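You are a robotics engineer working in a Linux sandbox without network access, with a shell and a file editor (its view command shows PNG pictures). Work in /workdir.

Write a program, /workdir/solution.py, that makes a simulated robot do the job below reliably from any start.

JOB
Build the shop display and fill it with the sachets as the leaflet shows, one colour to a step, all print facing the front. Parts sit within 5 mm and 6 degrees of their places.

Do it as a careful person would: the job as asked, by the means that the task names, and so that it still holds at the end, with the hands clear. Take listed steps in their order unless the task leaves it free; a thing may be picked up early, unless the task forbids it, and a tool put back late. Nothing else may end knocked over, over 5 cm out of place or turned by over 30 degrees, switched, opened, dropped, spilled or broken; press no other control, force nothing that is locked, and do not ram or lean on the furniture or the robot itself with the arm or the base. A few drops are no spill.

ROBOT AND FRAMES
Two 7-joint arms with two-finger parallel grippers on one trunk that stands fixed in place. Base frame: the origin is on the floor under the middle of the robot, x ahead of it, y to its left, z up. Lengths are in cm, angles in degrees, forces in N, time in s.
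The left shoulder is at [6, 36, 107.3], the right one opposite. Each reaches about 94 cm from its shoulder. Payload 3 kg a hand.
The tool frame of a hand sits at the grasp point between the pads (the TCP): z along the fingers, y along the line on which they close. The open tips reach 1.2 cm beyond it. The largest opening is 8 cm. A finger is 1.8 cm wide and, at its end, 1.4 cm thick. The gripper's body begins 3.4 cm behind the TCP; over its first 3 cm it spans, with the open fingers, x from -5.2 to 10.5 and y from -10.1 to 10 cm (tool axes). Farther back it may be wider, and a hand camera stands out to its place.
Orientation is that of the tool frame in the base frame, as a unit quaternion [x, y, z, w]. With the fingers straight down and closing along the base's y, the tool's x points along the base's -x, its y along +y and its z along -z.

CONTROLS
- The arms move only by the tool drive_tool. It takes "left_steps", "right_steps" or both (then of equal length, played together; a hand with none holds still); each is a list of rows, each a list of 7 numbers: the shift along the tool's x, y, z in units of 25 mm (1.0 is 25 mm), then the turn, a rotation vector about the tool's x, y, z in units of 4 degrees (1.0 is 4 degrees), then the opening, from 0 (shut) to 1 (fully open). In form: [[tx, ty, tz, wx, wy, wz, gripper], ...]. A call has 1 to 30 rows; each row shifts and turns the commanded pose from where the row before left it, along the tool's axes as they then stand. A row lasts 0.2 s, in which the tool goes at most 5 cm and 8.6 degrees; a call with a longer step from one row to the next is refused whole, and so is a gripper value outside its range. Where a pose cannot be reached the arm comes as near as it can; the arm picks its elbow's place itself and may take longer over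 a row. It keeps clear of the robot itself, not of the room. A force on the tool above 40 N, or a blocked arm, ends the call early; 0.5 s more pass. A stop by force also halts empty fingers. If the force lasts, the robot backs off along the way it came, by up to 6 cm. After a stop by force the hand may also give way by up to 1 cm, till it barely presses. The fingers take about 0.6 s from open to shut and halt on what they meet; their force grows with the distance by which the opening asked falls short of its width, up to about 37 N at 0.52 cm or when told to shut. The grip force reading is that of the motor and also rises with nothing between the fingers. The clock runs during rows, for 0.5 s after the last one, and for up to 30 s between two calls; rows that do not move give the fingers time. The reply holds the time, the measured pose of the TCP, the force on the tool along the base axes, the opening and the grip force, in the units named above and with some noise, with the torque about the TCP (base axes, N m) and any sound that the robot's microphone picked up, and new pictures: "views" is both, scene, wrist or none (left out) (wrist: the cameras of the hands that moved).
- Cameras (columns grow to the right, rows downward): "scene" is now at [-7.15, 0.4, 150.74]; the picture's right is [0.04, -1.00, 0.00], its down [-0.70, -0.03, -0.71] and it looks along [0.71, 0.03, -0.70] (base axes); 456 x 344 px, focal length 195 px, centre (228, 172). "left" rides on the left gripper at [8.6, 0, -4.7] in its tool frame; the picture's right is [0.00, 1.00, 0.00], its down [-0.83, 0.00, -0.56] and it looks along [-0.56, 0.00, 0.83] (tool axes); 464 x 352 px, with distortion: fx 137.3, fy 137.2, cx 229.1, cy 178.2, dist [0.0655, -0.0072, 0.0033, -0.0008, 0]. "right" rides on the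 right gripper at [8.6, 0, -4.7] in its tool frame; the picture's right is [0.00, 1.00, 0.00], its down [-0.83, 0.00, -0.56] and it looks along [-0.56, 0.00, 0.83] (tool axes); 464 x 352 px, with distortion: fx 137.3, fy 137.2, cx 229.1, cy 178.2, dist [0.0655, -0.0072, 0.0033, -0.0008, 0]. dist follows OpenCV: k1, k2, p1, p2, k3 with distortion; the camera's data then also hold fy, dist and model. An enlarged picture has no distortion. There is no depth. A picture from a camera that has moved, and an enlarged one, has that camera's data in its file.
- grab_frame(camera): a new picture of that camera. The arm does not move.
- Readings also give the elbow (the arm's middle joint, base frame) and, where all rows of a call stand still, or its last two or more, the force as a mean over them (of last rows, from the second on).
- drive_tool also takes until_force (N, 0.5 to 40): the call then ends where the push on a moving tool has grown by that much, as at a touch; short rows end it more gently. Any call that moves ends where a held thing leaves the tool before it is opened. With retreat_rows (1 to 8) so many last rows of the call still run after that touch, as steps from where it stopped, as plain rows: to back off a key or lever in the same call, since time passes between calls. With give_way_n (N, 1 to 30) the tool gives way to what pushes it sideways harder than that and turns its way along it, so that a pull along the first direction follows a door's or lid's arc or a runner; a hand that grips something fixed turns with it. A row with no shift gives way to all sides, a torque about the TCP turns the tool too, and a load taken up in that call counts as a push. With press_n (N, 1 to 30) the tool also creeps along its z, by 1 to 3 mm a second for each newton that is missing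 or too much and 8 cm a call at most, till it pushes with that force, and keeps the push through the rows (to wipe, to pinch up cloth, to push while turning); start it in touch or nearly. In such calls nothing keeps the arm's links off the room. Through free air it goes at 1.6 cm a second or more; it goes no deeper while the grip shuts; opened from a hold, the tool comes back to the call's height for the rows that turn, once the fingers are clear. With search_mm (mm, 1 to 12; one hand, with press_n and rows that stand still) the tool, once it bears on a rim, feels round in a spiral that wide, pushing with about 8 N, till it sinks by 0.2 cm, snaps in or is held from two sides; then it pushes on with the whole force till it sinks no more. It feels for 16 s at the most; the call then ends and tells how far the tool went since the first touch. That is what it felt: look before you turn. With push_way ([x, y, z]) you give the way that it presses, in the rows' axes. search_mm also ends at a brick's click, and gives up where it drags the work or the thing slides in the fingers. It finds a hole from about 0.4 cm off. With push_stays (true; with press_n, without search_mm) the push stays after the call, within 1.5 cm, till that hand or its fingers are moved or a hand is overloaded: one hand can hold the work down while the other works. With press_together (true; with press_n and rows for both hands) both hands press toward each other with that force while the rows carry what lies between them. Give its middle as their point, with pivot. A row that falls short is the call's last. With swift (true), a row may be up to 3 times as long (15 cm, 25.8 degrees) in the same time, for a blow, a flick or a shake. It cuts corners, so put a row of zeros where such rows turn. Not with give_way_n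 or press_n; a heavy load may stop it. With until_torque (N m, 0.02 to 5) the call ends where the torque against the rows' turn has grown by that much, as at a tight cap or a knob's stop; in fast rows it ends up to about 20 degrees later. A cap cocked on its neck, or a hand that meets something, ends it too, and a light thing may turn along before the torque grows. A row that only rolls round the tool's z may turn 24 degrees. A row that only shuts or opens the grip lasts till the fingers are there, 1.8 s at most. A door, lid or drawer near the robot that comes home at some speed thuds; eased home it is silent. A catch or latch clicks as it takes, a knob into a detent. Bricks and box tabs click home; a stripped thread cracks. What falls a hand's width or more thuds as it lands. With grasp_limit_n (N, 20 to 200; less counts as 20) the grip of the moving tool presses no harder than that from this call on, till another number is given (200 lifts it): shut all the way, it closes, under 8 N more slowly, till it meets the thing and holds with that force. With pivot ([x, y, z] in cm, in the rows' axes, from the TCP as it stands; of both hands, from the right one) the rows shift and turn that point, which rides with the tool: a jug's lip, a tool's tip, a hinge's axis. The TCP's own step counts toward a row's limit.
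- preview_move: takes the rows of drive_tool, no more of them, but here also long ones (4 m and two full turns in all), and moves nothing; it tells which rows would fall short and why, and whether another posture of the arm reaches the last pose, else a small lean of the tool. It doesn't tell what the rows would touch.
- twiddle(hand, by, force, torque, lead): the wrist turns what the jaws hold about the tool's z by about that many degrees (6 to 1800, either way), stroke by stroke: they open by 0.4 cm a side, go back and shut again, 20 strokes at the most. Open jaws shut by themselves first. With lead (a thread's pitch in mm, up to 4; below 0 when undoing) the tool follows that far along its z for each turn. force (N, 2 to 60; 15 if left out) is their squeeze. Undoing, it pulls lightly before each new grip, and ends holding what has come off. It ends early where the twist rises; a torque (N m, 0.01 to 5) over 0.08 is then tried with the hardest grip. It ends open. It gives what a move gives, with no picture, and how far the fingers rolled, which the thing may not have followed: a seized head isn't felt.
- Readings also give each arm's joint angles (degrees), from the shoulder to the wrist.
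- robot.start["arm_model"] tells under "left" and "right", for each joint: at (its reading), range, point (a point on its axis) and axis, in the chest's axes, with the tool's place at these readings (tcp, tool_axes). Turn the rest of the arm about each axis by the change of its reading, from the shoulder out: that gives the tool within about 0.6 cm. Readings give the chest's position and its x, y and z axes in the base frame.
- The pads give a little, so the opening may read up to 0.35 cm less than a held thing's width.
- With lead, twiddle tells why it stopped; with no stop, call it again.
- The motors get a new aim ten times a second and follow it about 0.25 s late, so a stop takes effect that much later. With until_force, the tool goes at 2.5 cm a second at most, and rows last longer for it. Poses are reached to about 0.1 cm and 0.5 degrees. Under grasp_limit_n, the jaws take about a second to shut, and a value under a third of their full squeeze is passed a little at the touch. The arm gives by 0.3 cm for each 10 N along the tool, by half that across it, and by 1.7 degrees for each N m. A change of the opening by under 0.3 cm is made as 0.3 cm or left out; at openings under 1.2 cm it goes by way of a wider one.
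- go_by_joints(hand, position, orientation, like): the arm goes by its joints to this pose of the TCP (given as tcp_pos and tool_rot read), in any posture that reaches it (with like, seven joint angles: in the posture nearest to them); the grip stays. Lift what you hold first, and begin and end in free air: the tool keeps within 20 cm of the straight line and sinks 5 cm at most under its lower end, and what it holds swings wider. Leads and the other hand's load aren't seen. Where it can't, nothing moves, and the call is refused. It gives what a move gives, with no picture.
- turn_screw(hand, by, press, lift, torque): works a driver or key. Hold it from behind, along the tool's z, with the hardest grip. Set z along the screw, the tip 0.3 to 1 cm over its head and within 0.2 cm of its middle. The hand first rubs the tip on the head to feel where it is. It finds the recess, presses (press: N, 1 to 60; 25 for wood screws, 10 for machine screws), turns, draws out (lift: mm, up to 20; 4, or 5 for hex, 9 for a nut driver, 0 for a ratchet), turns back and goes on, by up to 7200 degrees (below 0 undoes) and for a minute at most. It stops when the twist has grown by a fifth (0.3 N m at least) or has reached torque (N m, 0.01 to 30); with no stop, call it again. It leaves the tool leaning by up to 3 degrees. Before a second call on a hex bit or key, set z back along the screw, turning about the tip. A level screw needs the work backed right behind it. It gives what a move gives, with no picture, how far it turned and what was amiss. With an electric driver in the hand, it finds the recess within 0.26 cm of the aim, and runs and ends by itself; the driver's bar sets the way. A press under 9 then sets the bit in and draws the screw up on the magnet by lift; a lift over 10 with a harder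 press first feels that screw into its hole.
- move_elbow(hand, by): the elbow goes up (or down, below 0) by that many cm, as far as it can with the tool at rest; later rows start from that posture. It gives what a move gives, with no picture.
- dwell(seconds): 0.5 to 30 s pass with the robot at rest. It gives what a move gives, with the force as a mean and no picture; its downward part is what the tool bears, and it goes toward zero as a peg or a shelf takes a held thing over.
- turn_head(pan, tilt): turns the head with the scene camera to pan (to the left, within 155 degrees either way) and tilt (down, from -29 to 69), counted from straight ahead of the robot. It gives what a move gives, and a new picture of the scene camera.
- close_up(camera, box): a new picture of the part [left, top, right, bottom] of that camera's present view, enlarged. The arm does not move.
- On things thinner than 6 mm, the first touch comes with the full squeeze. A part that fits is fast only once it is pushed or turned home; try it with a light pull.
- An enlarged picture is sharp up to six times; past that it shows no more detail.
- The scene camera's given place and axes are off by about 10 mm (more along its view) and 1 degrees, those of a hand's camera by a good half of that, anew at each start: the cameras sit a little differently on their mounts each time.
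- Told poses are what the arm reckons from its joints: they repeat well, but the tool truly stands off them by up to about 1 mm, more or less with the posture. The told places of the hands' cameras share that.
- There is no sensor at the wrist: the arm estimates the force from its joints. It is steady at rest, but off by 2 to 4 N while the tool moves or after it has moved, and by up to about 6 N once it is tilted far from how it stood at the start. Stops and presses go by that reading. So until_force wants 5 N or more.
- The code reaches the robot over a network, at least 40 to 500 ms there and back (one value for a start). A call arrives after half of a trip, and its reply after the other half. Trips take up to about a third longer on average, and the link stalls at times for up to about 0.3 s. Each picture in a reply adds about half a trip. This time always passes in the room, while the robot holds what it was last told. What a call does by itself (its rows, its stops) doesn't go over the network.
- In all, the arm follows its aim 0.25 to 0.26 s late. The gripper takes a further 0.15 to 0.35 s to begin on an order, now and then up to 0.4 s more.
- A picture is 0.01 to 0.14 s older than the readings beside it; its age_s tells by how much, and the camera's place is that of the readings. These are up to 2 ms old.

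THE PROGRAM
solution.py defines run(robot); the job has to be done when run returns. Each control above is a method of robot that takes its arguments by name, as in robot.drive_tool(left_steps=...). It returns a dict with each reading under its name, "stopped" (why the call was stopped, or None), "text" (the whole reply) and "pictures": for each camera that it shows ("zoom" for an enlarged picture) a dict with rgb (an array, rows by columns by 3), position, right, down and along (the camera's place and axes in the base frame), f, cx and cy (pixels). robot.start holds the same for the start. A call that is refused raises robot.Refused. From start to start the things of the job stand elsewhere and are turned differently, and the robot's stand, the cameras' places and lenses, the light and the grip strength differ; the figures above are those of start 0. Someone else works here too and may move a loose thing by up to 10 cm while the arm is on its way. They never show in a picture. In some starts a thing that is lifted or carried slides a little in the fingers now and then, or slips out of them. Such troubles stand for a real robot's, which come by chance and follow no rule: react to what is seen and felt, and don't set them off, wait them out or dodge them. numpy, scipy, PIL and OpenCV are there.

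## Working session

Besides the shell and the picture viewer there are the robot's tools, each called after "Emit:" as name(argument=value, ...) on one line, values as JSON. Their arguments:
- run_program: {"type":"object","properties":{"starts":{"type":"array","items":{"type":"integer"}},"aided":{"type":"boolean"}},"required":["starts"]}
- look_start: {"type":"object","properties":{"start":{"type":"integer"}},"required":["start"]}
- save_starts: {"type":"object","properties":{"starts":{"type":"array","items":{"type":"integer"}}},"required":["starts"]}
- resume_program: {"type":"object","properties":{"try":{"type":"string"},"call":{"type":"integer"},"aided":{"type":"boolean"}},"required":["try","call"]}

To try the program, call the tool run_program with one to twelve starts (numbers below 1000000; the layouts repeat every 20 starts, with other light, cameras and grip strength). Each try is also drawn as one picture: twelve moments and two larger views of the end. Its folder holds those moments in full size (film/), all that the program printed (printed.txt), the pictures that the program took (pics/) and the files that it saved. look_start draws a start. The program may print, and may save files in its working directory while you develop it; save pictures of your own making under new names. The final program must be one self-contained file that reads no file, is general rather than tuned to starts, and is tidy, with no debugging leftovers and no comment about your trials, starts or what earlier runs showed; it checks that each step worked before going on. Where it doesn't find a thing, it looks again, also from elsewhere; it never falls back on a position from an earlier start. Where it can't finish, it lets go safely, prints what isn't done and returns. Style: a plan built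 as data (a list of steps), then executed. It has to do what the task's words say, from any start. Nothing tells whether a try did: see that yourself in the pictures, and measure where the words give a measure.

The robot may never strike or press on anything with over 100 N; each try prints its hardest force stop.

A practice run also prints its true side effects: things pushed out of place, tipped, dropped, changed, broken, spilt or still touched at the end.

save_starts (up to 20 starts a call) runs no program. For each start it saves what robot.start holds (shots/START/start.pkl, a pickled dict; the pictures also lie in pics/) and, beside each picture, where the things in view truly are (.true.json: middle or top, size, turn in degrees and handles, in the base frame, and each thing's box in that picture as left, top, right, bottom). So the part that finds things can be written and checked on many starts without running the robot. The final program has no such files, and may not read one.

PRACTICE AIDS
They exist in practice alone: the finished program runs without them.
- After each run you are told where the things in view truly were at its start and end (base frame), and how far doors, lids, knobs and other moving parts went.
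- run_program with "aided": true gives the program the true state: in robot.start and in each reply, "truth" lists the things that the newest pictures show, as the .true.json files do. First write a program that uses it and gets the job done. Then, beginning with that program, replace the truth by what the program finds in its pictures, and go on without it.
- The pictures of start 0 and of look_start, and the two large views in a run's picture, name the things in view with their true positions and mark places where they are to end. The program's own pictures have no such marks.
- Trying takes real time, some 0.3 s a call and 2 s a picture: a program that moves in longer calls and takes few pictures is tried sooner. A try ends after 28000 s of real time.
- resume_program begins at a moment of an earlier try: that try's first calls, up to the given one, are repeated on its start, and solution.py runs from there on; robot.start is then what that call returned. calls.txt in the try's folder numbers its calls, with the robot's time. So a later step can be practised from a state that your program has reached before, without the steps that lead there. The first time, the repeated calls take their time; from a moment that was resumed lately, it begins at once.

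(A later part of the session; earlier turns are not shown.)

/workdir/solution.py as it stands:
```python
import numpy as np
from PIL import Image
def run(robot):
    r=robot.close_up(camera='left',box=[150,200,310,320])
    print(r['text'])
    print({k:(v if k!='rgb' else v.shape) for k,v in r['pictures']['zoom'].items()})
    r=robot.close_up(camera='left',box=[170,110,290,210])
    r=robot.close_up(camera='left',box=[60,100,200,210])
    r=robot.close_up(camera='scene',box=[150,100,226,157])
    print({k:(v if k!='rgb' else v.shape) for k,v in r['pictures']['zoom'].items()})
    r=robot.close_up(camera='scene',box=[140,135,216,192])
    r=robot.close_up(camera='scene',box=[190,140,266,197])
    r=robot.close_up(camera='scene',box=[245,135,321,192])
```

View /workdir/pics/m.png

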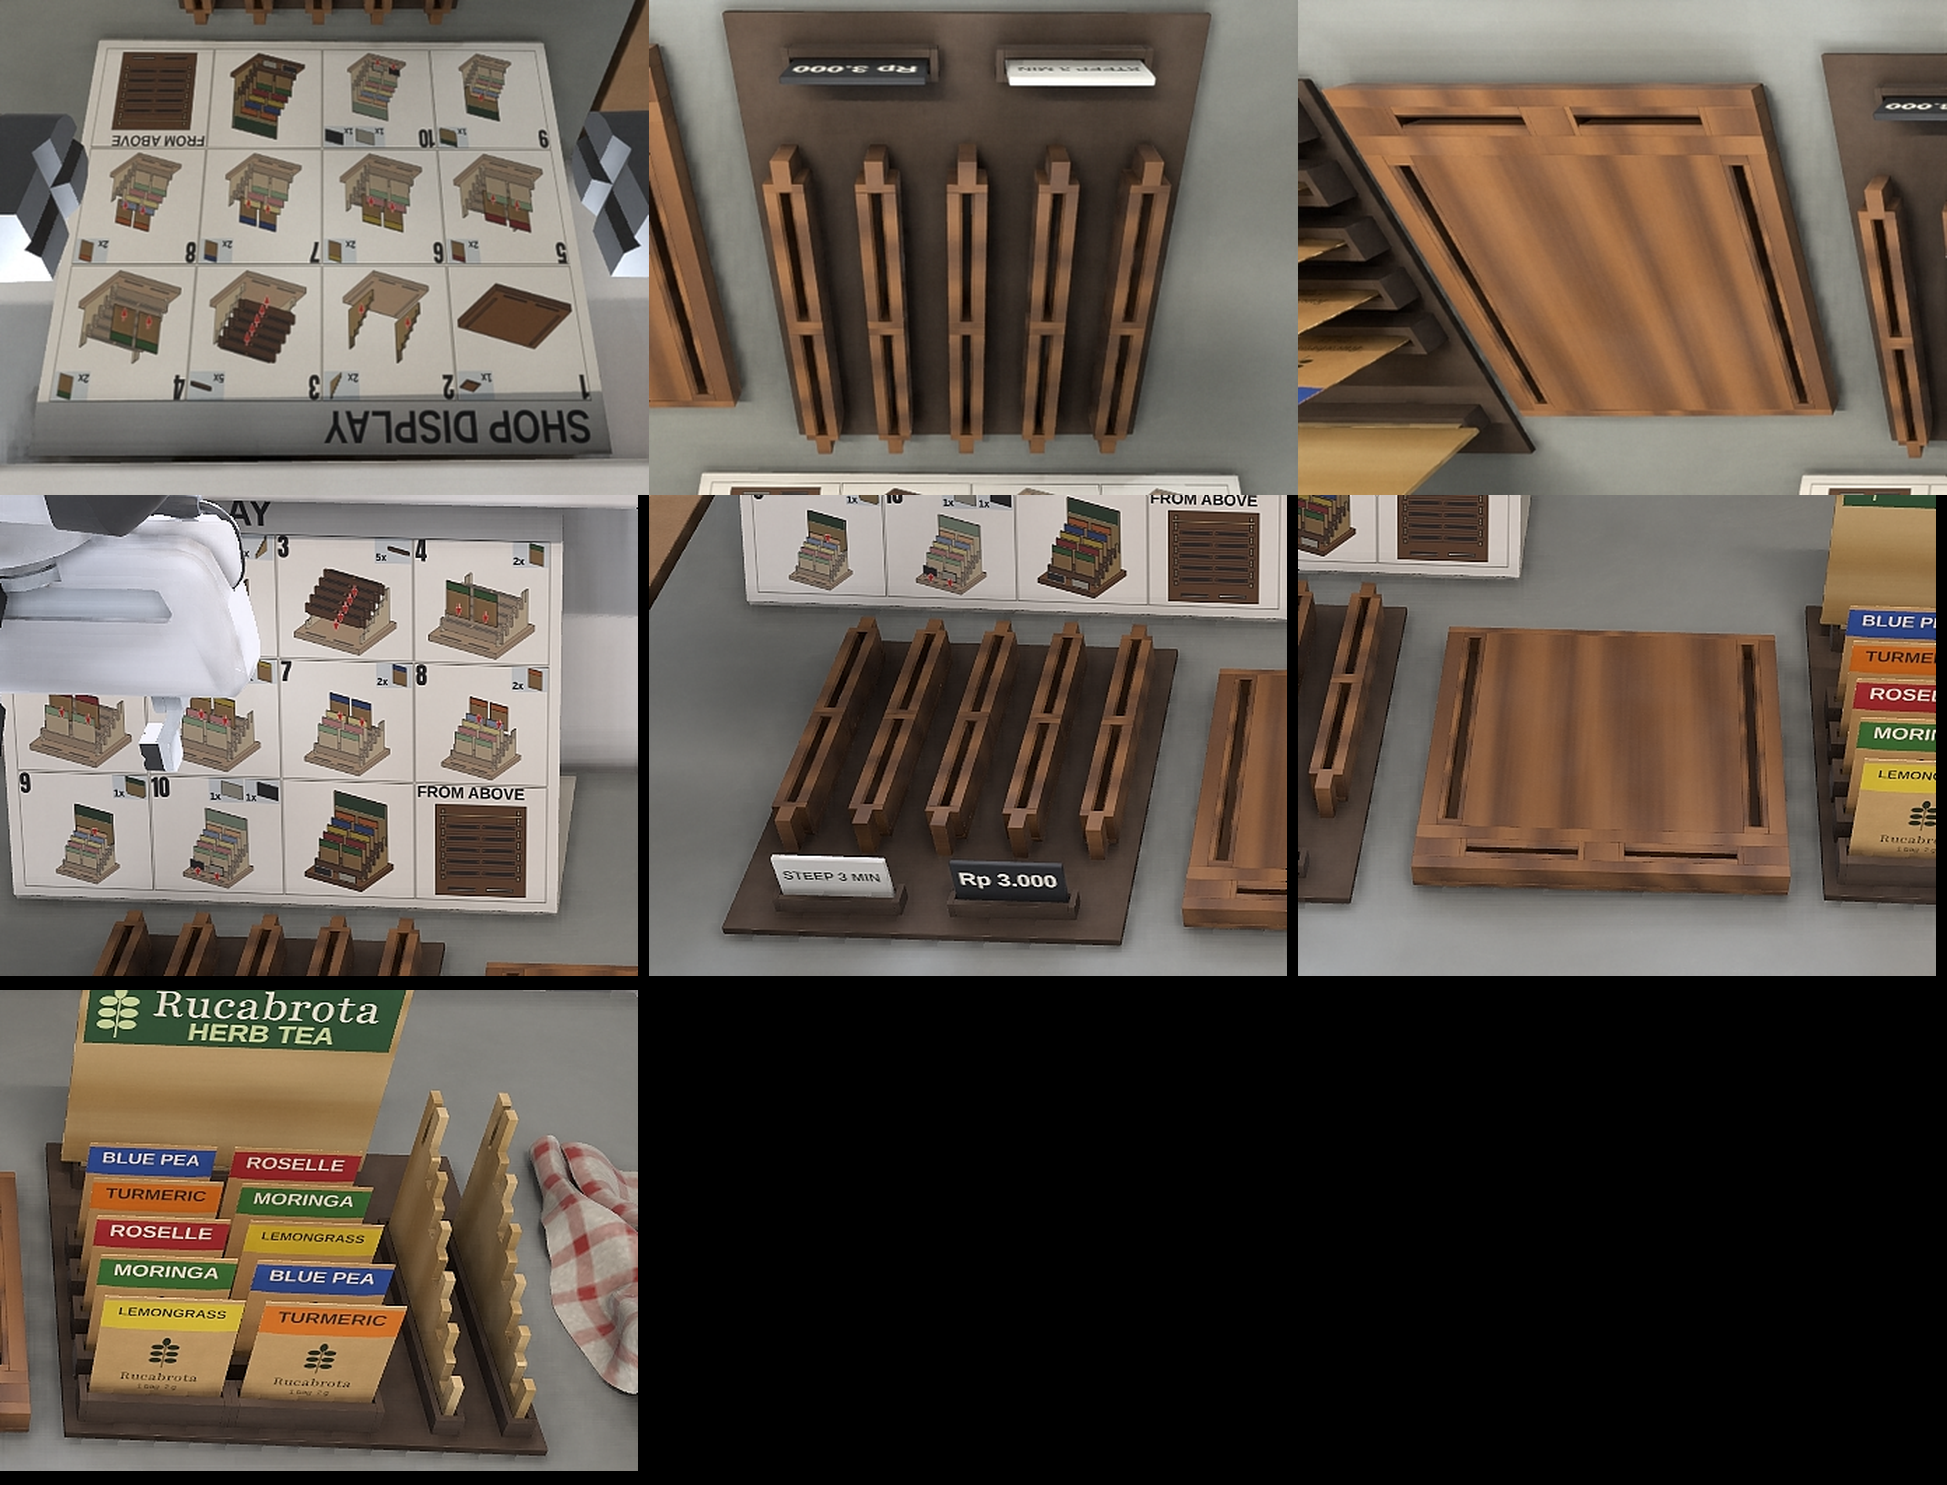

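View /workdir/runs/003_start0/film.png

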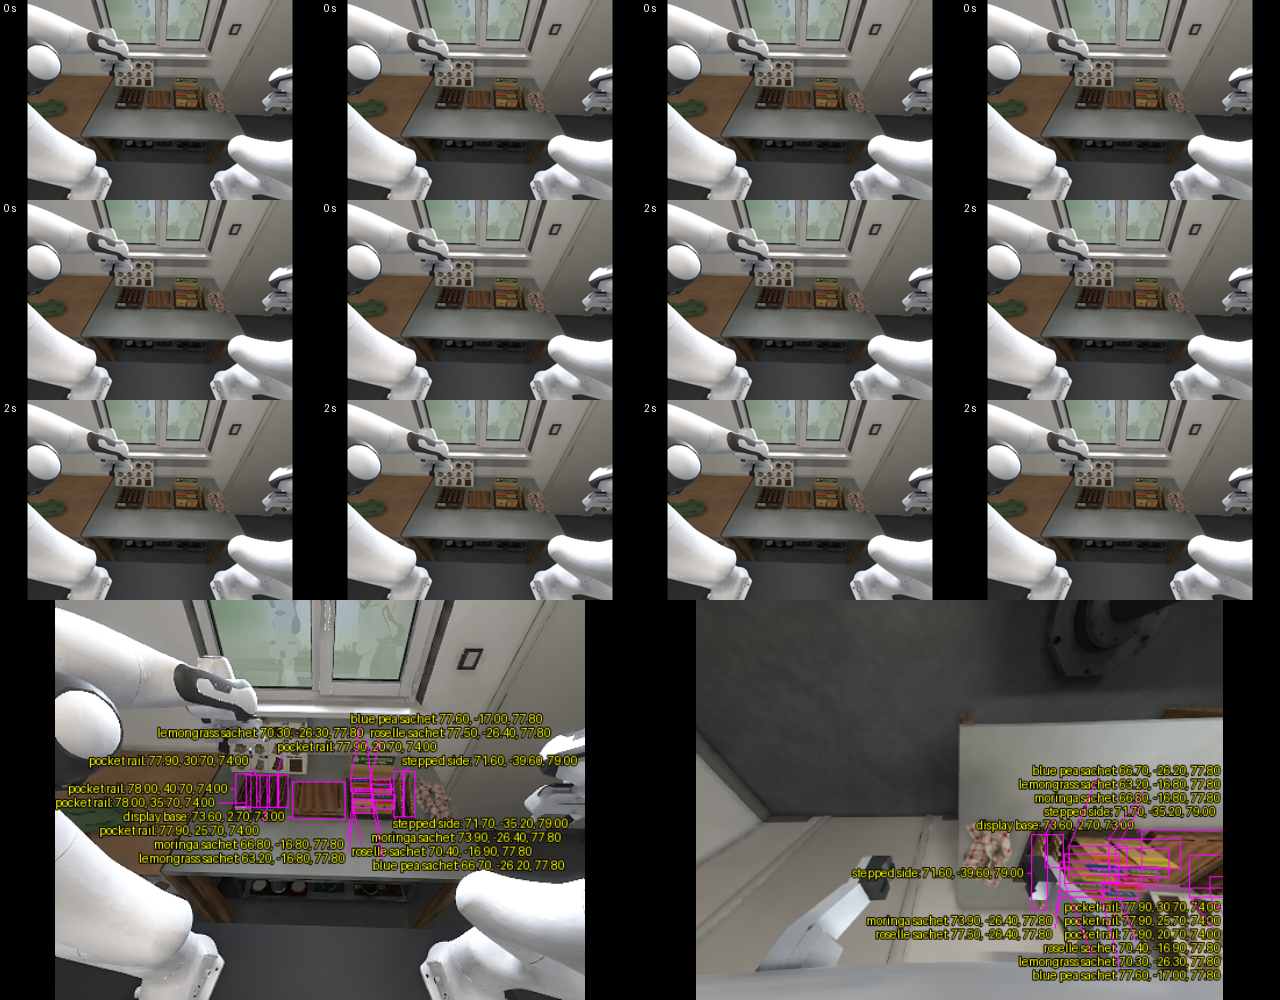

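```bash
cd /workdir; mkdir -p src; cat > src/mini.py <<'E'
import numpy as np, pickle, time
from scipy.spatial.transform import Rotation as Rot
DOWN=np.array([[-1.,0,0],[0,1,0],[0,0,-1]])
def Rz(d): return Rot.from_euler('z',d,degrees=True).as_matrix()
def Ry(d): return Rot.from_euler('y',d,degrees=True).as_matrix()
def Rx(d): return Rot.from_euler('x',d,degrees=True).as_matrix()
class Bot:
    def __init__(s,robot):
        s.r=robot; s.last=robot.start; s.g={'left':1.0,'right':1.0}
    def pose(s,h):
        return np.array(s.last[h+'_tcp_pos'],float),Rot.from_quat(s.last[h+'_tool_rot']).as_matrix()
    def rows(s,h,p,R,step=4.0,ang=8.0,n=None):
        p0,R0=s.pose(h); p=np.array(p,float)
        w=Rot.from_matrix(R0.T@R).as_rotvec()
        n=n or int(max(1,np.ceil(np.linalg.norm(p-p0)/step),np.ceil(np.degrees(np.linalg.norm(w))/ang)))
        out=[]
        for i in range(n):
            Ri=R0@Rot.from_rotvec(w*i/n).as_matrix()
            out.append([*map(float,Ri.T@(p-p0)/n/2.5),*map(float,np.degrees(w)/n/4),s.g[h]])
        return out
    def move(s,h,p,R,step=4.0,**kw):
        rows=s.rows(h,p,R,step)
        for i in range(0,len(rows),30):
            s.last=s.r.drive_tool(**{h+'_steps':rows[i:i+30]},**kw)
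        q,Q=s.pose(h)
        print(h,'to',np.round(p,2),'err',np.round(q-p,2),np.round(np.degrees(Rot.from_matrix(Q@R.T).as_rotvec()),2),s.last['stopped'],s.last[h+'_wrist_force'],s.last['t'])
        return s.last
    def zoom(s,cam,pic,P,half):
        d=np.array(P)-pic['position']; z=d@pic['along']
        u=pic['cx']+pic['f']*(d@pic['right'])/z; v=pic['cy']+pic['f']*(d@pic['down'])/z
        w=half*pic['f']/z
        return s.r.close_up(camera=cam,box=[int(u-w),int(v-w*.75),int(u+w),int(v+w*.75)])
E
cat src/mini.py > solution.py; cat >> solution.py <<'E'
def run(robot):
    b=Bot(robot)
    T=robot.start['truth']
    th=T if isinstance(T,list) else T['things']
    base=[t for t in th if t['name']=='display base'][0]['centre']
    b.move('left',[45,60,110],DOWN)
    b.move('right',[45,-65,110],DOWN)
    r=robot.grab_frame(camera='scene'); pic=r['pictures']['scene']
    x,y,z=base
    b.zoom('scene',pic,[x,y+30,74],28)
    b.zoom('scene',pic,[x,y-28,80],28)
    b.zoom('scene',pic,[x+25,y+25,86],22)
E
```

```text
(no output)
```

Emit:
run_program(starts=[0,1,2,3,4,5,6,7,8,9], aided=true)

```text
start 0: the program ran to its end; ended at 5 s after 6 calls; force stops 0; side effects: none; picture: runs/004_start0/film.png
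truly, at the start (base frame, cm): display base middle [73.6, 2.7, 73.0], turned -90.0 degrees; stepped side middle [71.7, -35.2, 79.0], turned -91.0 degrees; stepped side middle [71.6, -39.6, 79.0], turned -91.0 degrees; pocket rail middle [78.0, 40.7, 74.0], turned 0.0 degrees; pocket rail middle [78.0, 35.7, 74.0], turned 0.0 degrees; pocket rail middle [77.9, 30.7, 74.0], turned 0.0 degrees; pocket rail middle [77.9, 25.7, 74.0], turned 0.0 degrees; pocket rail middle [77.9, 20.7, 74.0], turned 0.0 degrees; moringa sachet middle [73.9, -26.4, 77.8], turned -91.0 degrees; moringa sachet middle [66.8, -16.8, 77.8], turned -91.0 degrees; roselle sachet middle [77.5, -26.4, 77.8], turned -91.0 degrees; roselle sachet middle [70.4, -16.9, 77.8], turned -91.0 degrees; lemongrass sachet middle [63.2, -16.8, 77.8], turned -91.0 degrees; lemongrass sachet middle [70.3, -26.3, 77.8], turned -91.0 degrees; blue pea sachet middle [66.7, -26.2, 77.8], turned -91.0 degrees; blue pea sachet middle [77.6, -17.0, 77.8], turned -91.0 degrees
truly, at the end (base frame, cm): display base middle [73.6, 2.7, 73.0], turned -90.0 degrees; stepped side middle [71.7, -35.2, 79.0], turned -91.0 degrees; stepped side middle [71.6, -39.6, 79.0], turned -91.0 degrees; pocket rail middle [78.0, 40.7, 74.0], turned 0.0 degrees; pocket rail middle [78.0, 35.7, 74.0], turned 0.0 degrees; pocket rail middle [77.9, 30.7, 74.0], turned 0.0 degrees; pocket rail middle [77.9, 25.7, 74.0], turned 0.0 degrees; pocket rail middle [77.9, 20.7, 74.0], turned 0.0 degrees; moringa sachet middle [73.9, -26.4, 77.8], turned -91.0 degrees; moringa sachet middle [66.8, -16.8, 77.8], turned -91.0 degrees; roselle sachet middle [77.5, -26.4, 77.8], turned -91.0 degrees; roselle sachet middle [70.4, -16.9, 77.8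], turned -91.0 degrees; lemongrass sachet middle [63.2, -16.8, 77.8], turned -91.0 degrees; lemongrass sachet middle [70.3, -26.3, 77.8], turned -91.0 degrees; blue pea sachet middle [66.7, -26.2, 77.8], turned -91.0 degrees; blue pea sachet middle [77.6, -17.0, 77.8], turned -91.0 degrees
left to [ 45  60 110] err [-0.04  0.05 -0.01] [-0.23 -0.11 -0.11] None [0.6, -0.5, 0.2] 2.4
right to [ 45 -65 110] err [-0.02  0.03  0.05] [0.   0.11 0.11] None [-0.1, 0.9, -0.1] 3.6

start 1: the program ran to its end; ended at 6 s after 6 calls; force stops 0; side effects: none; picture: runs/004_start1/film.png
truly, at the start (base frame, cm): display base middle [70.9, 3.0, 73.0], turned -87.0 degrees; stepped side middle [66.3, -35.3, 79.0], turned -90.0 degrees; stepped side middle [66.3, -39.7, 79.0], turned -90.0 degrees; pocket rail middle [73.7, 41.2, 74.0], turned -2.0 degrees; pocket rail middle [73.5, 36.2, 74.0], turned -2.0 degrees; pocket rail middle [73.3, 31.2, 74.0], turned -2.0 degrees; pocket rail middle [73.2, 26.2, 74.0], turned -2.0 degrees; pocket rail middle [73.0, 21.2, 74.0], turned -2.0 degrees; moringa sachet middle [68.3, -26.4, 77.8], turned -90.0 degrees; moringa sachet middle [61.1, -17.0, 77.8], turned -90.0 degrees; roselle sachet middle [71.9, -26.4, 77.8], turned -90.0 degrees; roselle sachet middle [64.7, -17.0, 77.8], turned -90.0 degrees; lemongrass sachet middle [57.5, -17.0, 77.8], turned -90.0 degrees; lemongrass sachet middle [64.7, -26.4, 77.8], turned -90.0 degrees; blue pea sachet middle [61.1, -26.4, 77.8], turned -90.0 degrees; blue pea sachet middle [71.9, -17.0, 77.8], turned -90.0 degrees
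truly, at the end (base frame, cm): display base middle [70.9, 3.0, 73.0], turned -87.0 degrees; stepped side middle [66.3, -35.3, 79.0], turned -90.0 degrees; stepped side middle [66.3, -39.7, 79.0], turned -90.0 degrees; pocket rail middle [73.7, 41.2, 74.0], turned -2.0 degrees; pocket rail middle [73.5, 36.2, 74.0], turned -2.0 degrees; pocket rail middle [73.3, 31.2, 74.0], turned -2.0 degrees; pocket rail middle [73.2, 26.2, 74.0], turned -2.0 degrees; pocket rail middle [73.0, 21.2, 74.0], turned -2.0 degrees; moringa sachet middle [68.3, -26.4, 77.8], turned -90.0 degrees; moringa sachet middle [61.1, -17.0, 77.8], turned -90.0 degrees; roselle sachet middle [71.9, -26.4, 77.8], turned -90.0 degrees; roselle sachet middle [64.7, -17.0, 77.8], turned -90.0 degrees; lemongrass sachet middle [57.5, -17.0, 77.8], turned -90.0 degrees; lemongrass sachet middle [64.7, -26.4, 77.8], turned -90.0 degrees; blue pea sachet middle [61.1, -26.4, 77.8], turned -90.0 degrees; blue pea sachet middle [71.9, -17.0, 77.8], turned -90.0 degrees
left to [ 45  60 110] err [0.07 0.03 0.07] [-0.23  0.   -0.11] None [-2.1, -0.5, 0.2] 2.7
right to [ 45 -65 110] err [-0.07 -0.03  0.  ] [0.11 0.   0.11] None [0.5, 1.2, 0.7] 5.7

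start 2: the program ran to its end; ended at 9 s after 6 calls; force stops 0; side effects: none; picture: runs/004_start2/film.png
truly, at the start (base frame, cm): display base middle [66.7, -1.7, 73.0], turned -95.0 degrees; stepped side middle [61.3, -40.3, 79.0], turned -90.0 degrees; stepped side middle [61.3, -44.7, 79.0], turned -90.0 degrees; pocket rail middle [66.7, 38.4, 74.0], turned -164.0 degrees; pocket rail middle [67.9, 31.3, 74.0], turned 3.0 degrees; pocket rail middle [68.2, 26.3, 74.0], turned 3.0 degrees; pocket rail middle [68.5, 21.3, 74.0], turned 3.0 degrees; pocket rail middle [68.8, 16.3, 74.0], turned 3.0 degrees; moringa sachet middle [63.3, -31.4, 77.8], turned -90.0 degrees; moringa sachet middle [56.1, -22.0, 77.8], turned -90.0 degrees; roselle sachet middle [66.9, -31.4, 77.8], turned -90.0 degrees; roselle sachet middle [59.7, -22.0, 77.8], turned -90.0 degrees; lemongrass sachet middle [52.5, -22.0, 77.8], turned -90.0 degrees; lemongrass sachet middle [59.7, -31.4, 77.8], turned -90.0 degrees; blue pea sachet middle [56.1, -31.4, 77.8], turned -90.0 degrees; blue pea sachet middle [66.9, -22.0, 77.8], turned -90.0 degrees
truly, at the end (base frame, cm): display base middle [66.7, -1.7, 73.0], turned -95.0 degrees; stepped side middle [61.3, -40.3, 79.0], turned -90.0 degrees; stepped side middle [61.3, -44.7, 79.0], turned -90.0 degrees; pocket rail middle [66.7, 38.4, 74.0], turned -164.0 degrees; pocket rail middle [67.9, 31.3, 74.0], turned 3.0 degrees; pocket rail middle [68.2, 26.3, 74.0], turned 3.0 degrees; pocket rail middle [68.5, 21.3, 74.0], turned 3.0 degrees; pocket rail middle [68.8, 16.3, 74.0], turned 3.0 degrees; moringa sachet middle [63.3, -31.4, 77.8], turned -90.0 degrees; moringa sachet middle [56.1,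 -22.0, 77.8], turned -90.0 degrees; roselle sachet middle [66.9, -31.4, 77.8], turned -90.0 degrees; roselle sachet middle [59.7, -22.0, 77.8], turned -90.0 degrees; lemongrass sachet middle [52.5, -22.0, 77.8], turned -90.0 degrees; lemongrass sachet middle [59.7, -31.4, 77.8], turned -90.0 degrees; blue pea sachet middle [56.1, -31.4, 77.8], turned -90.0 degrees; blue pea sachet middle [66.9, -22.0, 77.8], turned -90.0 degrees
left to [ 45  60 110] err [-0.03 -0.05  0.06] [-0.23 -0.11  0.  ] None [-0.9, -0.1, -1.0] 3.1
right to [ 45 -65 110] err [ 0.   -0.04  0.02] [0.23 0.   0.11] None [0.5, 0.6, 1.1] 6.4

start 3: the program ran to its end; ended at 8 s after 6 calls; force stops 0; side effects: none; picture: runs/004_start3/film.png
truly, at the start (base frame, cm): display base middle [72.8, 3.4, 73.0], turned -89.0 degrees; stepped side middle [65.8, -35.1, 79.0], turned -93.0 degrees; stepped side middle [65.6, -39.5, 79.0], turned -93.0 degrees; pocket rail middle [73.3, 41.0, 74.0], turned 0.0 degrees; pocket rail middle [73.3, 36.0, 74.0], turned 0.0 degrees; pocket rail middle [73.3, 31.0, 74.0], turned 0.0 degrees; pocket rail middle [73.3, 26.0, 74.0], turned 0.0 degrees; pocket rail middle [73.3, 21.0, 74.0], turned 0.0 degrees; moringa sachet middle [68.2, -26.3, 77.8], turned -93.0 degrees; moringa sachet middle [61.4, -16.6, 77.8], turned -93.0 degrees; roselle sachet middle [71.8, -26.4, 77.8], turned -93.0 degrees; roselle sachet middle [65.0, -16.7, 77.8], turned -93.0 degrees; lemongrass sachet middle [57.8, -16.4, 77.8], turned -93.0 degrees; lemongrass sachet middle [64.6, -26.1, 77.8], turned -93.0 degrees; blue pea sachet middle [61.0, -25.9, 77.8], turned -93.0 degrees; blue pea sachet middle [72.2, -17.0, 77.8], turned -93.0 degrees
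truly, at the end (base frame, cm): display base middle [72.8, 3.4, 73.0], turned -89.0 degrees; stepped side middle [65.8, -35.1, 79.0], turned -93.0 degrees; stepped side middle [65.6, -39.5, 79.0], turned -93.0 degrees; pocket rail middle [73.3, 41.0, 74.0], turned 0.0 degrees; pocket rail middle [73.3, 36.0, 74.0], turned 0.0 degrees; pocket rail middle [73.3, 31.0, 74.0], turned 0.0 degrees; pocket rail middle [73.3, 26.0, 74.0], turned 0.0 degrees; pocket rail middle [73.3, 21.0, 74.0], turned 0.0 degrees; moringa sachet middle [68.2, -26.3, 77.8], turned -93.0 degrees; moringa sachet middle [61.4, -16.6, 77.8], turned -93.0 degrees; roselle sachet middle [71.8, -26.4, 77.8], turned -93.0 degrees; roselle sachet middle [65.0, -16.7, 77.8], turned -93.0 degrees; lemongrass sachet middle [57.8, -16.4, 77.8], turned -93.0 degrees; lemongrass sachet middle [64.6, -26.1, 77.8], turned -93.0 degrees; blue pea sachet middle [61.0, -25.9, 77.8], turned -93.0 degrees; blue pea sachet middle [72.2, -17.0, 77.8], turned -93.0 degrees
left to [ 45  60 110] err [ 0.04 -0.16  0.11] [0. 0. 0.] None [0.3, -2.9, -0.9] 3.4
right to [ 45 -65 110] err [-0.14 -0.05 -0.02] [0.23 0.   0.11] None [0.8, 2.0, -1.0] 6.7

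start 4: the program ran to its end; ended at 7 s after 6 calls; force stops 0; side effects: none; picture: runs/004_start4/film.png
truly, at the start (base frame, cm): display base middle [64.6, -2.1, 73.0], turned -85.0 degrees; stepped side middle [61.3, -40.3, 79.0], turned -90.0 degrees; stepped side middle [61.3, -44.7, 79.0], turned -90.0 degrees; pocket rail middle [68.4, 35.3, 74.0], turned -4.0 degrees; pocket rail middle [68.1, 30.3, 74.0], turned -4.0 degrees; pocket rail middle [67.8, 25.3, 74.0], turned -4.0 degrees; pocket rail middle [67.5, 20.3, 74.0], turned -4.0 degrees; pocket rail middle [67.2, 15.3, 74.0], turned -4.0 degrees; moringa sachet middle [63.3, -31.4, 77.8], turned -90.0 degrees; moringa sachet middle [56.1, -22.0, 77.8], turned -90.0 degrees; roselle sachet middle [66.9, -31.4, 77.8], turned -90.0 degrees; roselle sachet middle [59.7, -22.0, 77.8], turned -90.0 degrees; lemongrass sachet middle [52.5, -22.0, 77.8], turned -90.0 degrees; lemongrass sachet middle [59.7, -31.4, 77.8], turned -90.0 degrees; blue pea sachet middle [56.1, -31.4, 77.8], turned -90.0 degrees; blue pea sachet middle [66.9, -22.0, 77.8], turned -90.0 degrees
truly, at the end (base frame, cm): display base middle [64.6, -2.1, 73.0], turned -85.0 degrees; stepped side middle [61.3, -40.3, 79.0], turned -90.0 degrees; stepped side middle [61.3, -44.7, 79.0], turned -90.0 degrees; pocket rail middle [68.4, 35.3, 74.0], turned -4.0 degrees; pocket rail middle [68.1, 30.3, 74.0], turned -4.0 degrees; pocket rail middle [67.8, 25.3, 74.0], turned -4.0 degrees; pocket rail middle [67.5, 20.3, 74.0], turned -4.0 degrees; pocket rail middle [67.2, 15.3, 74.0], turned -4.0 degrees; moringa sachet middle [63.3, -31.4, 77.8], turned -90.0 degrees; moringa sachet middle [56.1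, -22.0, 77.8], turned -90.0 degrees; roselle sachet middle [66.9, -31.4, 77.8], turned -90.0 degrees; roselle sachet middle [59.7, -22.0, 77.8], turned -90.0 degrees; lemongrass sachet middle [52.5, -22.0, 77.8], turned -90.0 degrees; lemongrass sachet middle [59.7, -31.4, 77.8], turned -90.0 degrees; blue pea sachet middle [56.1, -31.4, 77.8], turned -90.0 degrees; blue pea sachet middle [66.9, -22.0, 77.8], turned -90.0 degrees
left to [ 45  60 110] err [0.03 0.07 0.03] [0. 0. 0.] None [-0.4, -0.3, 0.9] 3.0
right to [ 45 -65 110] err [-0.06  0.    0.03] [ 0.23 -0.11  0.  ] None [0.1, 1.2, -1.5] 5.6

start 5: the program ran to its end; ended at 9 s after 6 calls; force stops 0; side effects: none; picture: runs/004_start5/film.png
truly, at the start (base frame, cm): display base middle [65.3, 7.8, 73.0], turned -91.0 degrees; stepped side middle [61.9, -31.1, 79.0], turned -87.0 degrees; stepped side middle [62.1, -35.5, 79.0], turned -87.0 degrees; pocket rail middle [68.9, 46.0, 74.0], turned -3.0 degrees; pocket rail middle [68.7, 41.0, 74.0], turned -3.0 degrees; pocket rail middle [68.4, 36.0, 74.0], turned -3.0 degrees; pocket rail middle [68.2, 31.0, 74.0], turned -3.0 degrees; pocket rail middle [68.0, 24.4, 74.0], turned 175.0 degrees; moringa sachet middle [63.4, -22.1, 77.8], turned -87.0 degrees; moringa sachet middle [55.7, -13.2, 77.8], turned -87.0 degrees; roselle sachet middle [67.0, -21.9, 77.8], turned -87.0 degrees; roselle sachet middle [59.3, -13.0, 77.8], turned -87.0 degrees; lemongrass sachet middle [52.1, -13.4, 77.8], turned -87.0 degrees; lemongrass sachet middle [59.8, -22.3, 77.8], turned -87.0 degrees; blue pea sachet middle [56.2, -22.6, 77.8], turned -87.0 degrees; blue pea sachet middle [66.4, -12.6, 77.8], turned -87.0 degrees
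truly, at the end (base frame, cm): display base middle [65.3, 7.8, 73.0], turned -91.0 degrees; stepped side middle [61.9, -31.1, 79.0], turned -87.0 degrees; stepped side middle [62.1, -35.5, 79.0], turned -87.0 degrees; pocket rail middle [68.9, 46.0, 74.0], turned -3.0 degrees; pocket rail middle [68.7, 41.0, 74.0], turned -3.0 degrees; pocket rail middle [68.4, 36.0, 74.0], turned -3.0 degrees; pocket rail middle [68.2, 31.0, 74.0], turned -3.0 degrees; pocket rail middle [68.0, 24.4, 74.0], turned 175.0 degrees; moringa sachet middle [63.4, -22.1, 77.8], turned -87.0 degrees; moringa sachet middle [55.7, -13.2, 77.8], turned -87.0 degrees; roselle sachet middle [67.0, -21.9, 77.8], turned -87.0 degrees; roselle sachet middle [59.3, -13.0, 77.8], turned -87.0 degrees; lemongrass sachet middle [52.1, -13.4, 77.8], turned -87.0 degrees; lemongrass sachet middle [59.8, -22.3, 77.8], turned -87.0 degrees; blue pea sachet middle [56.2, -22.6, 77.8], turned -87.0 degrees; blue pea sachet middle [66.4, -12.6, 77.8], turned -87.0 degrees
left to [ 45  60 110] err [ 0.08 -0.07  0.  ] [0. 0. 0.] None [0.0, 0.0, -2.1] 3.4
right to [ 45 -65 110] err [-0.09 -0.01 -0.04] [0.23 0.   0.11] None [-0.6, 0.3, 0.0] 7.0

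start 6: the program ran to its end; ended at 7 s after 6 calls; force stops 0; side effects: none; picture: runs/004_start6/film.png
truly, at the start (base frame, cm): display base middle [75.5, 12.1, 73.0], turned -89.0 degrees; stepped side middle [70.3, -25.3, 79.0], turned -90.0 degrees; stepped side middle [70.3, -29.7, 79.0], turned -90.0 degrees; pocket rail middle [79.5, 51.1, 74.0], turned -7.0 degrees; pocket rail middle [78.8, 46.1, 74.0], turned -7.0 degrees; pocket rail middle [78.2, 41.2, 74.0], turned -7.0 degrees; pocket rail middle [77.6, 36.2, 74.0], turned -7.0 degrees; pocket rail middle [76.9, 31.3, 74.0], turned -7.0 degrees; moringa sachet middle [72.3, -16.4, 77.8], turned -90.0 degrees; moringa sachet middle [65.1, -7.0, 77.8], turned -90.0 degrees; roselle sachet middle [75.9, -16.4, 77.8], turned -90.0 degrees; roselle sachet middle [68.7, -7.0, 77.8], turned -90.0 degrees; lemongrass sachet middle [61.5, -7.0, 77.8], turned -90.0 degrees; lemongrass sachet middle [68.7, -16.4, 77.8], turned -90.0 degrees; blue pea sachet middle [65.1, -16.4, 77.8], turned -90.0 degrees; blue pea sachet middle [75.9, -7.0, 77.8], turned -90.0 degrees
truly, at the end (base frame, cm): display base middle [75.5, 12.1, 73.0], turned -89.0 degrees; stepped side middle [70.3, -25.3, 79.0], turned -90.0 degrees; stepped side middle [70.3, -29.7, 79.0], turned -90.0 degrees; pocket rail middle [79.5, 51.1, 74.0], turned -7.0 degrees; pocket rail middle [78.8, 46.1, 74.0], turned -7.0 degrees; pocket rail middle [78.2, 41.2, 74.0], turned -7.0 degrees; pocket rail middle [77.6, 36.2, 74.0], turned -7.0 degrees; pocket rail middle [76.9, 31.3, 74.0], turned -7.0 degrees; moringa sachet middle [72.3, -16.4, 77.8], turned -90.0 degrees; moringa sachet middle [65.1,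 -7.0, 77.8], turned -90.0 degrees; roselle sachet middle [75.9, -16.4, 77.8], turned -90.0 degrees; roselle sachet middle [68.7, -7.0, 77.8], turned -90.0 degrees; lemongrass sachet middle [61.5, -7.0, 77.8], turned -90.0 degrees; lemongrass sachet middle [68.7, -16.4, 77.8], turned -90.0 degrees; blue pea sachet middle [65.1, -16.4, 77.8], turned -90.0 degrees; blue pea sachet middle [75.9, -7.0, 77.8], turned -90.0 degrees
left to [ 45  60 110] err [ 0.01  0.01 -0.04] [-0.11  0.    0.11] None [-0.5, 1.2, 0.0] 2.1
right to [ 45 -65 110] err [-0.04  0.13 -0.01] [0.   0.   0.11] None [-0.7, -1.3, -0.8] 6.4

start 7: the program ran to its end; ended at 8 s after 6 calls; force stops 0; side effects: none; picture: runs/004_start7/film.png
truly, at the start (base frame, cm): display base middle [81.6, -6.9, 73.0], turned -92.0 degrees; stepped side middle [75.1, -45.1, 79.0], turned -93.0 degrees; stepped side middle [74.9, -49.5, 79.0], turned -93.0 degrees; pocket rail middle [80.3, 30.4, 74.0], turned 1.0 degrees; pocket rail middle [80.3, 25.4, 74.0], turned 1.0 degrees; pocket rail middle [80.4, 20.4, 74.0], turned 1.0 degrees; pocket rail middle [80.5, 15.4, 74.0], turned 1.0 degrees; pocket rail middle [80.5, 10.4, 74.0], turned 1.0 degrees; moringa sachet middle [77.5, -36.3, 77.8], turned -93.0 degrees; moringa sachet middle [70.8, -26.6, 77.8], turned -93.0 degrees; roselle sachet middle [81.1, -36.5, 77.8], turned -93.0 degrees; roselle sachet middle [74.4, -26.8, 77.8], turned -93.0 degrees; lemongrass sachet middle [67.2, -26.4, 77.8], turned -93.0 degrees; lemongrass sachet middle [73.9, -36.2, 77.8], turned -93.0 degrees; blue pea sachet middle [70.3, -36.0, 77.8], turned -93.0 degrees; blue pea sachet middle [81.6, -27.1, 77.8], turned -93.0 degrees
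truly, at the end (base frame, cm): display base middle [81.6, -6.9, 73.0], turned -92.0 degrees; stepped side middle [75.1, -45.1, 79.0], turned -93.0 degrees; stepped side middle [74.9, -49.5, 79.0], turned -93.0 degrees; pocket rail middle [80.3, 30.4, 74.0], turned 1.0 degrees; pocket rail middle [80.3, 25.4, 74.0], turned 1.0 degrees; pocket rail middle [80.4, 20.4, 74.0], turned 1.0 degrees; pocket rail middle [80.5, 15.4, 74.0], turned 1.0 degrees; pocket rail middle [80.5, 10.4, 74.0], turned 1.0 degrees; moringa sachet middle [77.5, -36.3, 77.8], turned -93.0 degrees; moringa sachet middle [70.8, -26.6, 77.8], turned -93.0 degrees; roselle sachet middle [81.1, -36.5, 77.8], turned -93.0 degrees; roselle sachet middle [74.4, -26.8, 77.8], turned -93.0 degrees; lemongrass sachet middle [67.2, -26.4, 77.8], turned -93.0 degrees; lemongrass sachet middle [73.9, -36.2, 77.8], turned -93.0 degrees; blue pea sachet middle [70.3, -36.0, 77.8], turned -93.0 degrees; blue pea sachet middle [81.6, -27.1, 77.8], turned -93.0 degrees
left to [ 45  60 110] err [ 0.09  0.06 -0.06] [-0.23  0.    0.  ] None [0.7, -1.8, 2.4] 3.3
right to [ 45 -65 110] err [-0.05 -0.05  0.06] [ 0.23  0.   -0.11] None [0.4, 2.2, 1.0] 6.1

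start 8: the program ran to its end; ended at 8 s after 6 calls; force stops 0; side effects: none; picture: runs/004_start8/film.png
truly, at the start (base frame, cm): display base middle [65.8, 3.5, 73.0], turned -90.0 degrees; stepped side middle [61.3, -35.3, 79.0], turned -90.0 degrees; stepped side middle [61.3, -39.7, 79.0], turned -90.0 degrees; pocket rail middle [63.0, 43.9, 73.9], turned 10.0 degrees; pocket rail middle [65.6, 36.1, 74.0], turned 5.0 degrees; pocket rail middle [66.0, 31.1, 74.0], turned 5.0 degrees; pocket rail middle [66.4, 26.1, 74.0], turned 5.0 degrees; pocket rail middle [66.8, 21.1, 74.0], turned 5.0 degrees; moringa sachet middle [63.3, -26.4, 77.8], turned -90.0 degrees; moringa sachet middle [56.1, -17.0, 77.8], turned -90.0 degrees; roselle sachet middle [66.9, -26.4, 77.8], turned -90.0 degrees; roselle sachet middle [59.7, -17.0, 77.8], turned -90.0 degrees; lemongrass sachet middle [52.5, -17.0, 77.8], turned -90.0 degrees; lemongrass sachet middle [59.7, -26.4, 77.8], turned -90.0 degrees; blue pea sachet middle [56.1, -26.4, 77.8], turned -90.0 degrees; blue pea sachet middle [66.9, -17.0, 77.8], turned -90.0 degrees
truly, at the end (base frame, cm): display base middle [65.8, 3.5, 73.0], turned -90.0 degrees; stepped side middle [61.3, -35.3, 79.0], turned -90.0 degrees; stepped side middle [61.3, -39.7, 79.0], turned -90.0 degrees; pocket rail middle [63.0, 43.9, 73.9], turned 10.0 degrees; pocket rail middle [65.6, 36.1, 74.0], turned 5.0 degrees; pocket rail middle [66.0, 31.1, 74.0], turned 5.0 degrees; pocket rail middle [66.4, 26.1, 74.0], turned 5.0 degrees; pocket rail middle [66.8, 21.1, 74.0], turned 5.0 degrees; moringa sachet middle [63.3, -26.4, 77.8], turned -90.0 degrees; moringa sachet middle [56.1, -17.0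, 77.8], turned -90.0 degrees; roselle sachet middle [66.9, -26.4, 77.8], turned -90.0 degrees; roselle sachet middle [59.7, -17.0, 77.8], turned -90.0 degrees; lemongrass sachet middle [52.5, -17.0, 77.8], turned -90.0 degrees; lemongrass sachet middle [59.7, -26.4, 77.8], turned -90.0 degrees; blue pea sachet middle [56.1, -26.4, 77.8], turned -90.0 degrees; blue pea sachet middle [66.9, -17.0, 77.8], turned -90.0 degrees
left to [ 45  60 110] err [ 0.01  0.05 -0.01] [-0.11  0.    0.  ] None [0.0, -1.0, -1.5] 3.0
right to [ 45 -65 110] err [-0.11 -0.01  0.07] [ 0.23 -0.11  0.11] None [0.6, -0.5, -0.9] 6.4

start 9: the program ran to its end; ended at 6 s after 6 calls; force stops 0; side effects: none; picture: runs/004_start9/film.png
truly, at the start (base frame, cm): display base middle [66.3, 3.7, 73.0], turned -87.0 degrees; stepped side middle [61.6, -35.9, 79.0], turned -86.0 degrees; stepped side middle [62.0, -40.3, 79.0], turned -86.0 degrees; pocket rail middle [68.8, 40.3, 74.0], turned 0.0 degrees; pocket rail middle [68.8, 35.3, 74.0], turned 0.0 degrees; pocket rail middle [68.8, 30.3, 74.0], turned 0.0 degrees; pocket rail middle [68.8, 25.3, 74.0], turned 0.0 degrees; pocket rail middle [68.8, 20.3, 74.0], turned 0.0 degrees; moringa sachet middle [63.0, -26.9, 77.8], turned -86.0 degrees; moringa sachet middle [55.2, -18.1, 77.8], turned -86.0 degrees; roselle sachet middle [66.6, -26.7, 77.8], turned -86.0 degrees; roselle sachet middle [58.8, -17.8, 77.8], turned -86.0 degrees; lemongrass sachet middle [51.6, -18.3, 77.8], turned -86.0 degrees; lemongrass sachet middle [59.4, -27.2, 77.8], turned -86.0 degrees; blue pea sachet middle [55.9, -27.4, 77.8], turned -86.0 degrees; blue pea sachet middle [66.0, -17.3, 77.8], turned -86.0 degrees
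truly, at the end (base frame, cm): display base middle [66.3, 3.7, 73.0], turned -87.0 degrees; stepped side middle [61.6, -35.9, 79.0], turned -86.0 degrees; stepped side middle [62.0, -40.3, 79.0], turned -86.0 degrees; pocket rail middle [68.8, 40.3, 74.0], turned 0.0 degrees; pocket rail middle [68.8, 35.3, 74.0], turned 0.0 degrees; pocket rail middle [68.8, 30.3, 74.0], turned 0.0 degrees; pocket rail middle [68.8, 25.3, 74.0], turned 0.0 degrees; pocket rail middle [68.8, 20.3, 74.0], turned 0.0 degrees; moringa sachet middle [63.0, -26.9, 77.8], turned -86.0 degrees; moringa sachet middle [55.2, -18.1, 77.8], turned -86.0 degrees; roselle sachet middle [66.6, -26.7, 77.8], turned -86.0 degrees; roselle sachet middle [58.8, -17.8, 77.8], turned -86.0 degrees; lemongrass sachet middle [51.6, -18.3, 77.8], turned -86.0 degrees; lemongrass sachet middle [59.4, -27.2, 77.8], turned -86.0 degrees; blue pea sachet middle [55.9, -27.4, 77.8], turned -86.0 degrees; blue pea sachet middle [66.0, -17.3, 77.8], turned -86.0 degrees
left to [ 45  60 110] err [ 0.04 -0.05  0.09] [-0.11 -0.11 -0.11] None [0.4, -1.5, -0.4] 2.6
right to [ 45 -65 110] err [-0.04 -0.09  0.02] [ 0.23 -0.11  0.11] None [0.0, 1.8, 0.7] 5.5
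```

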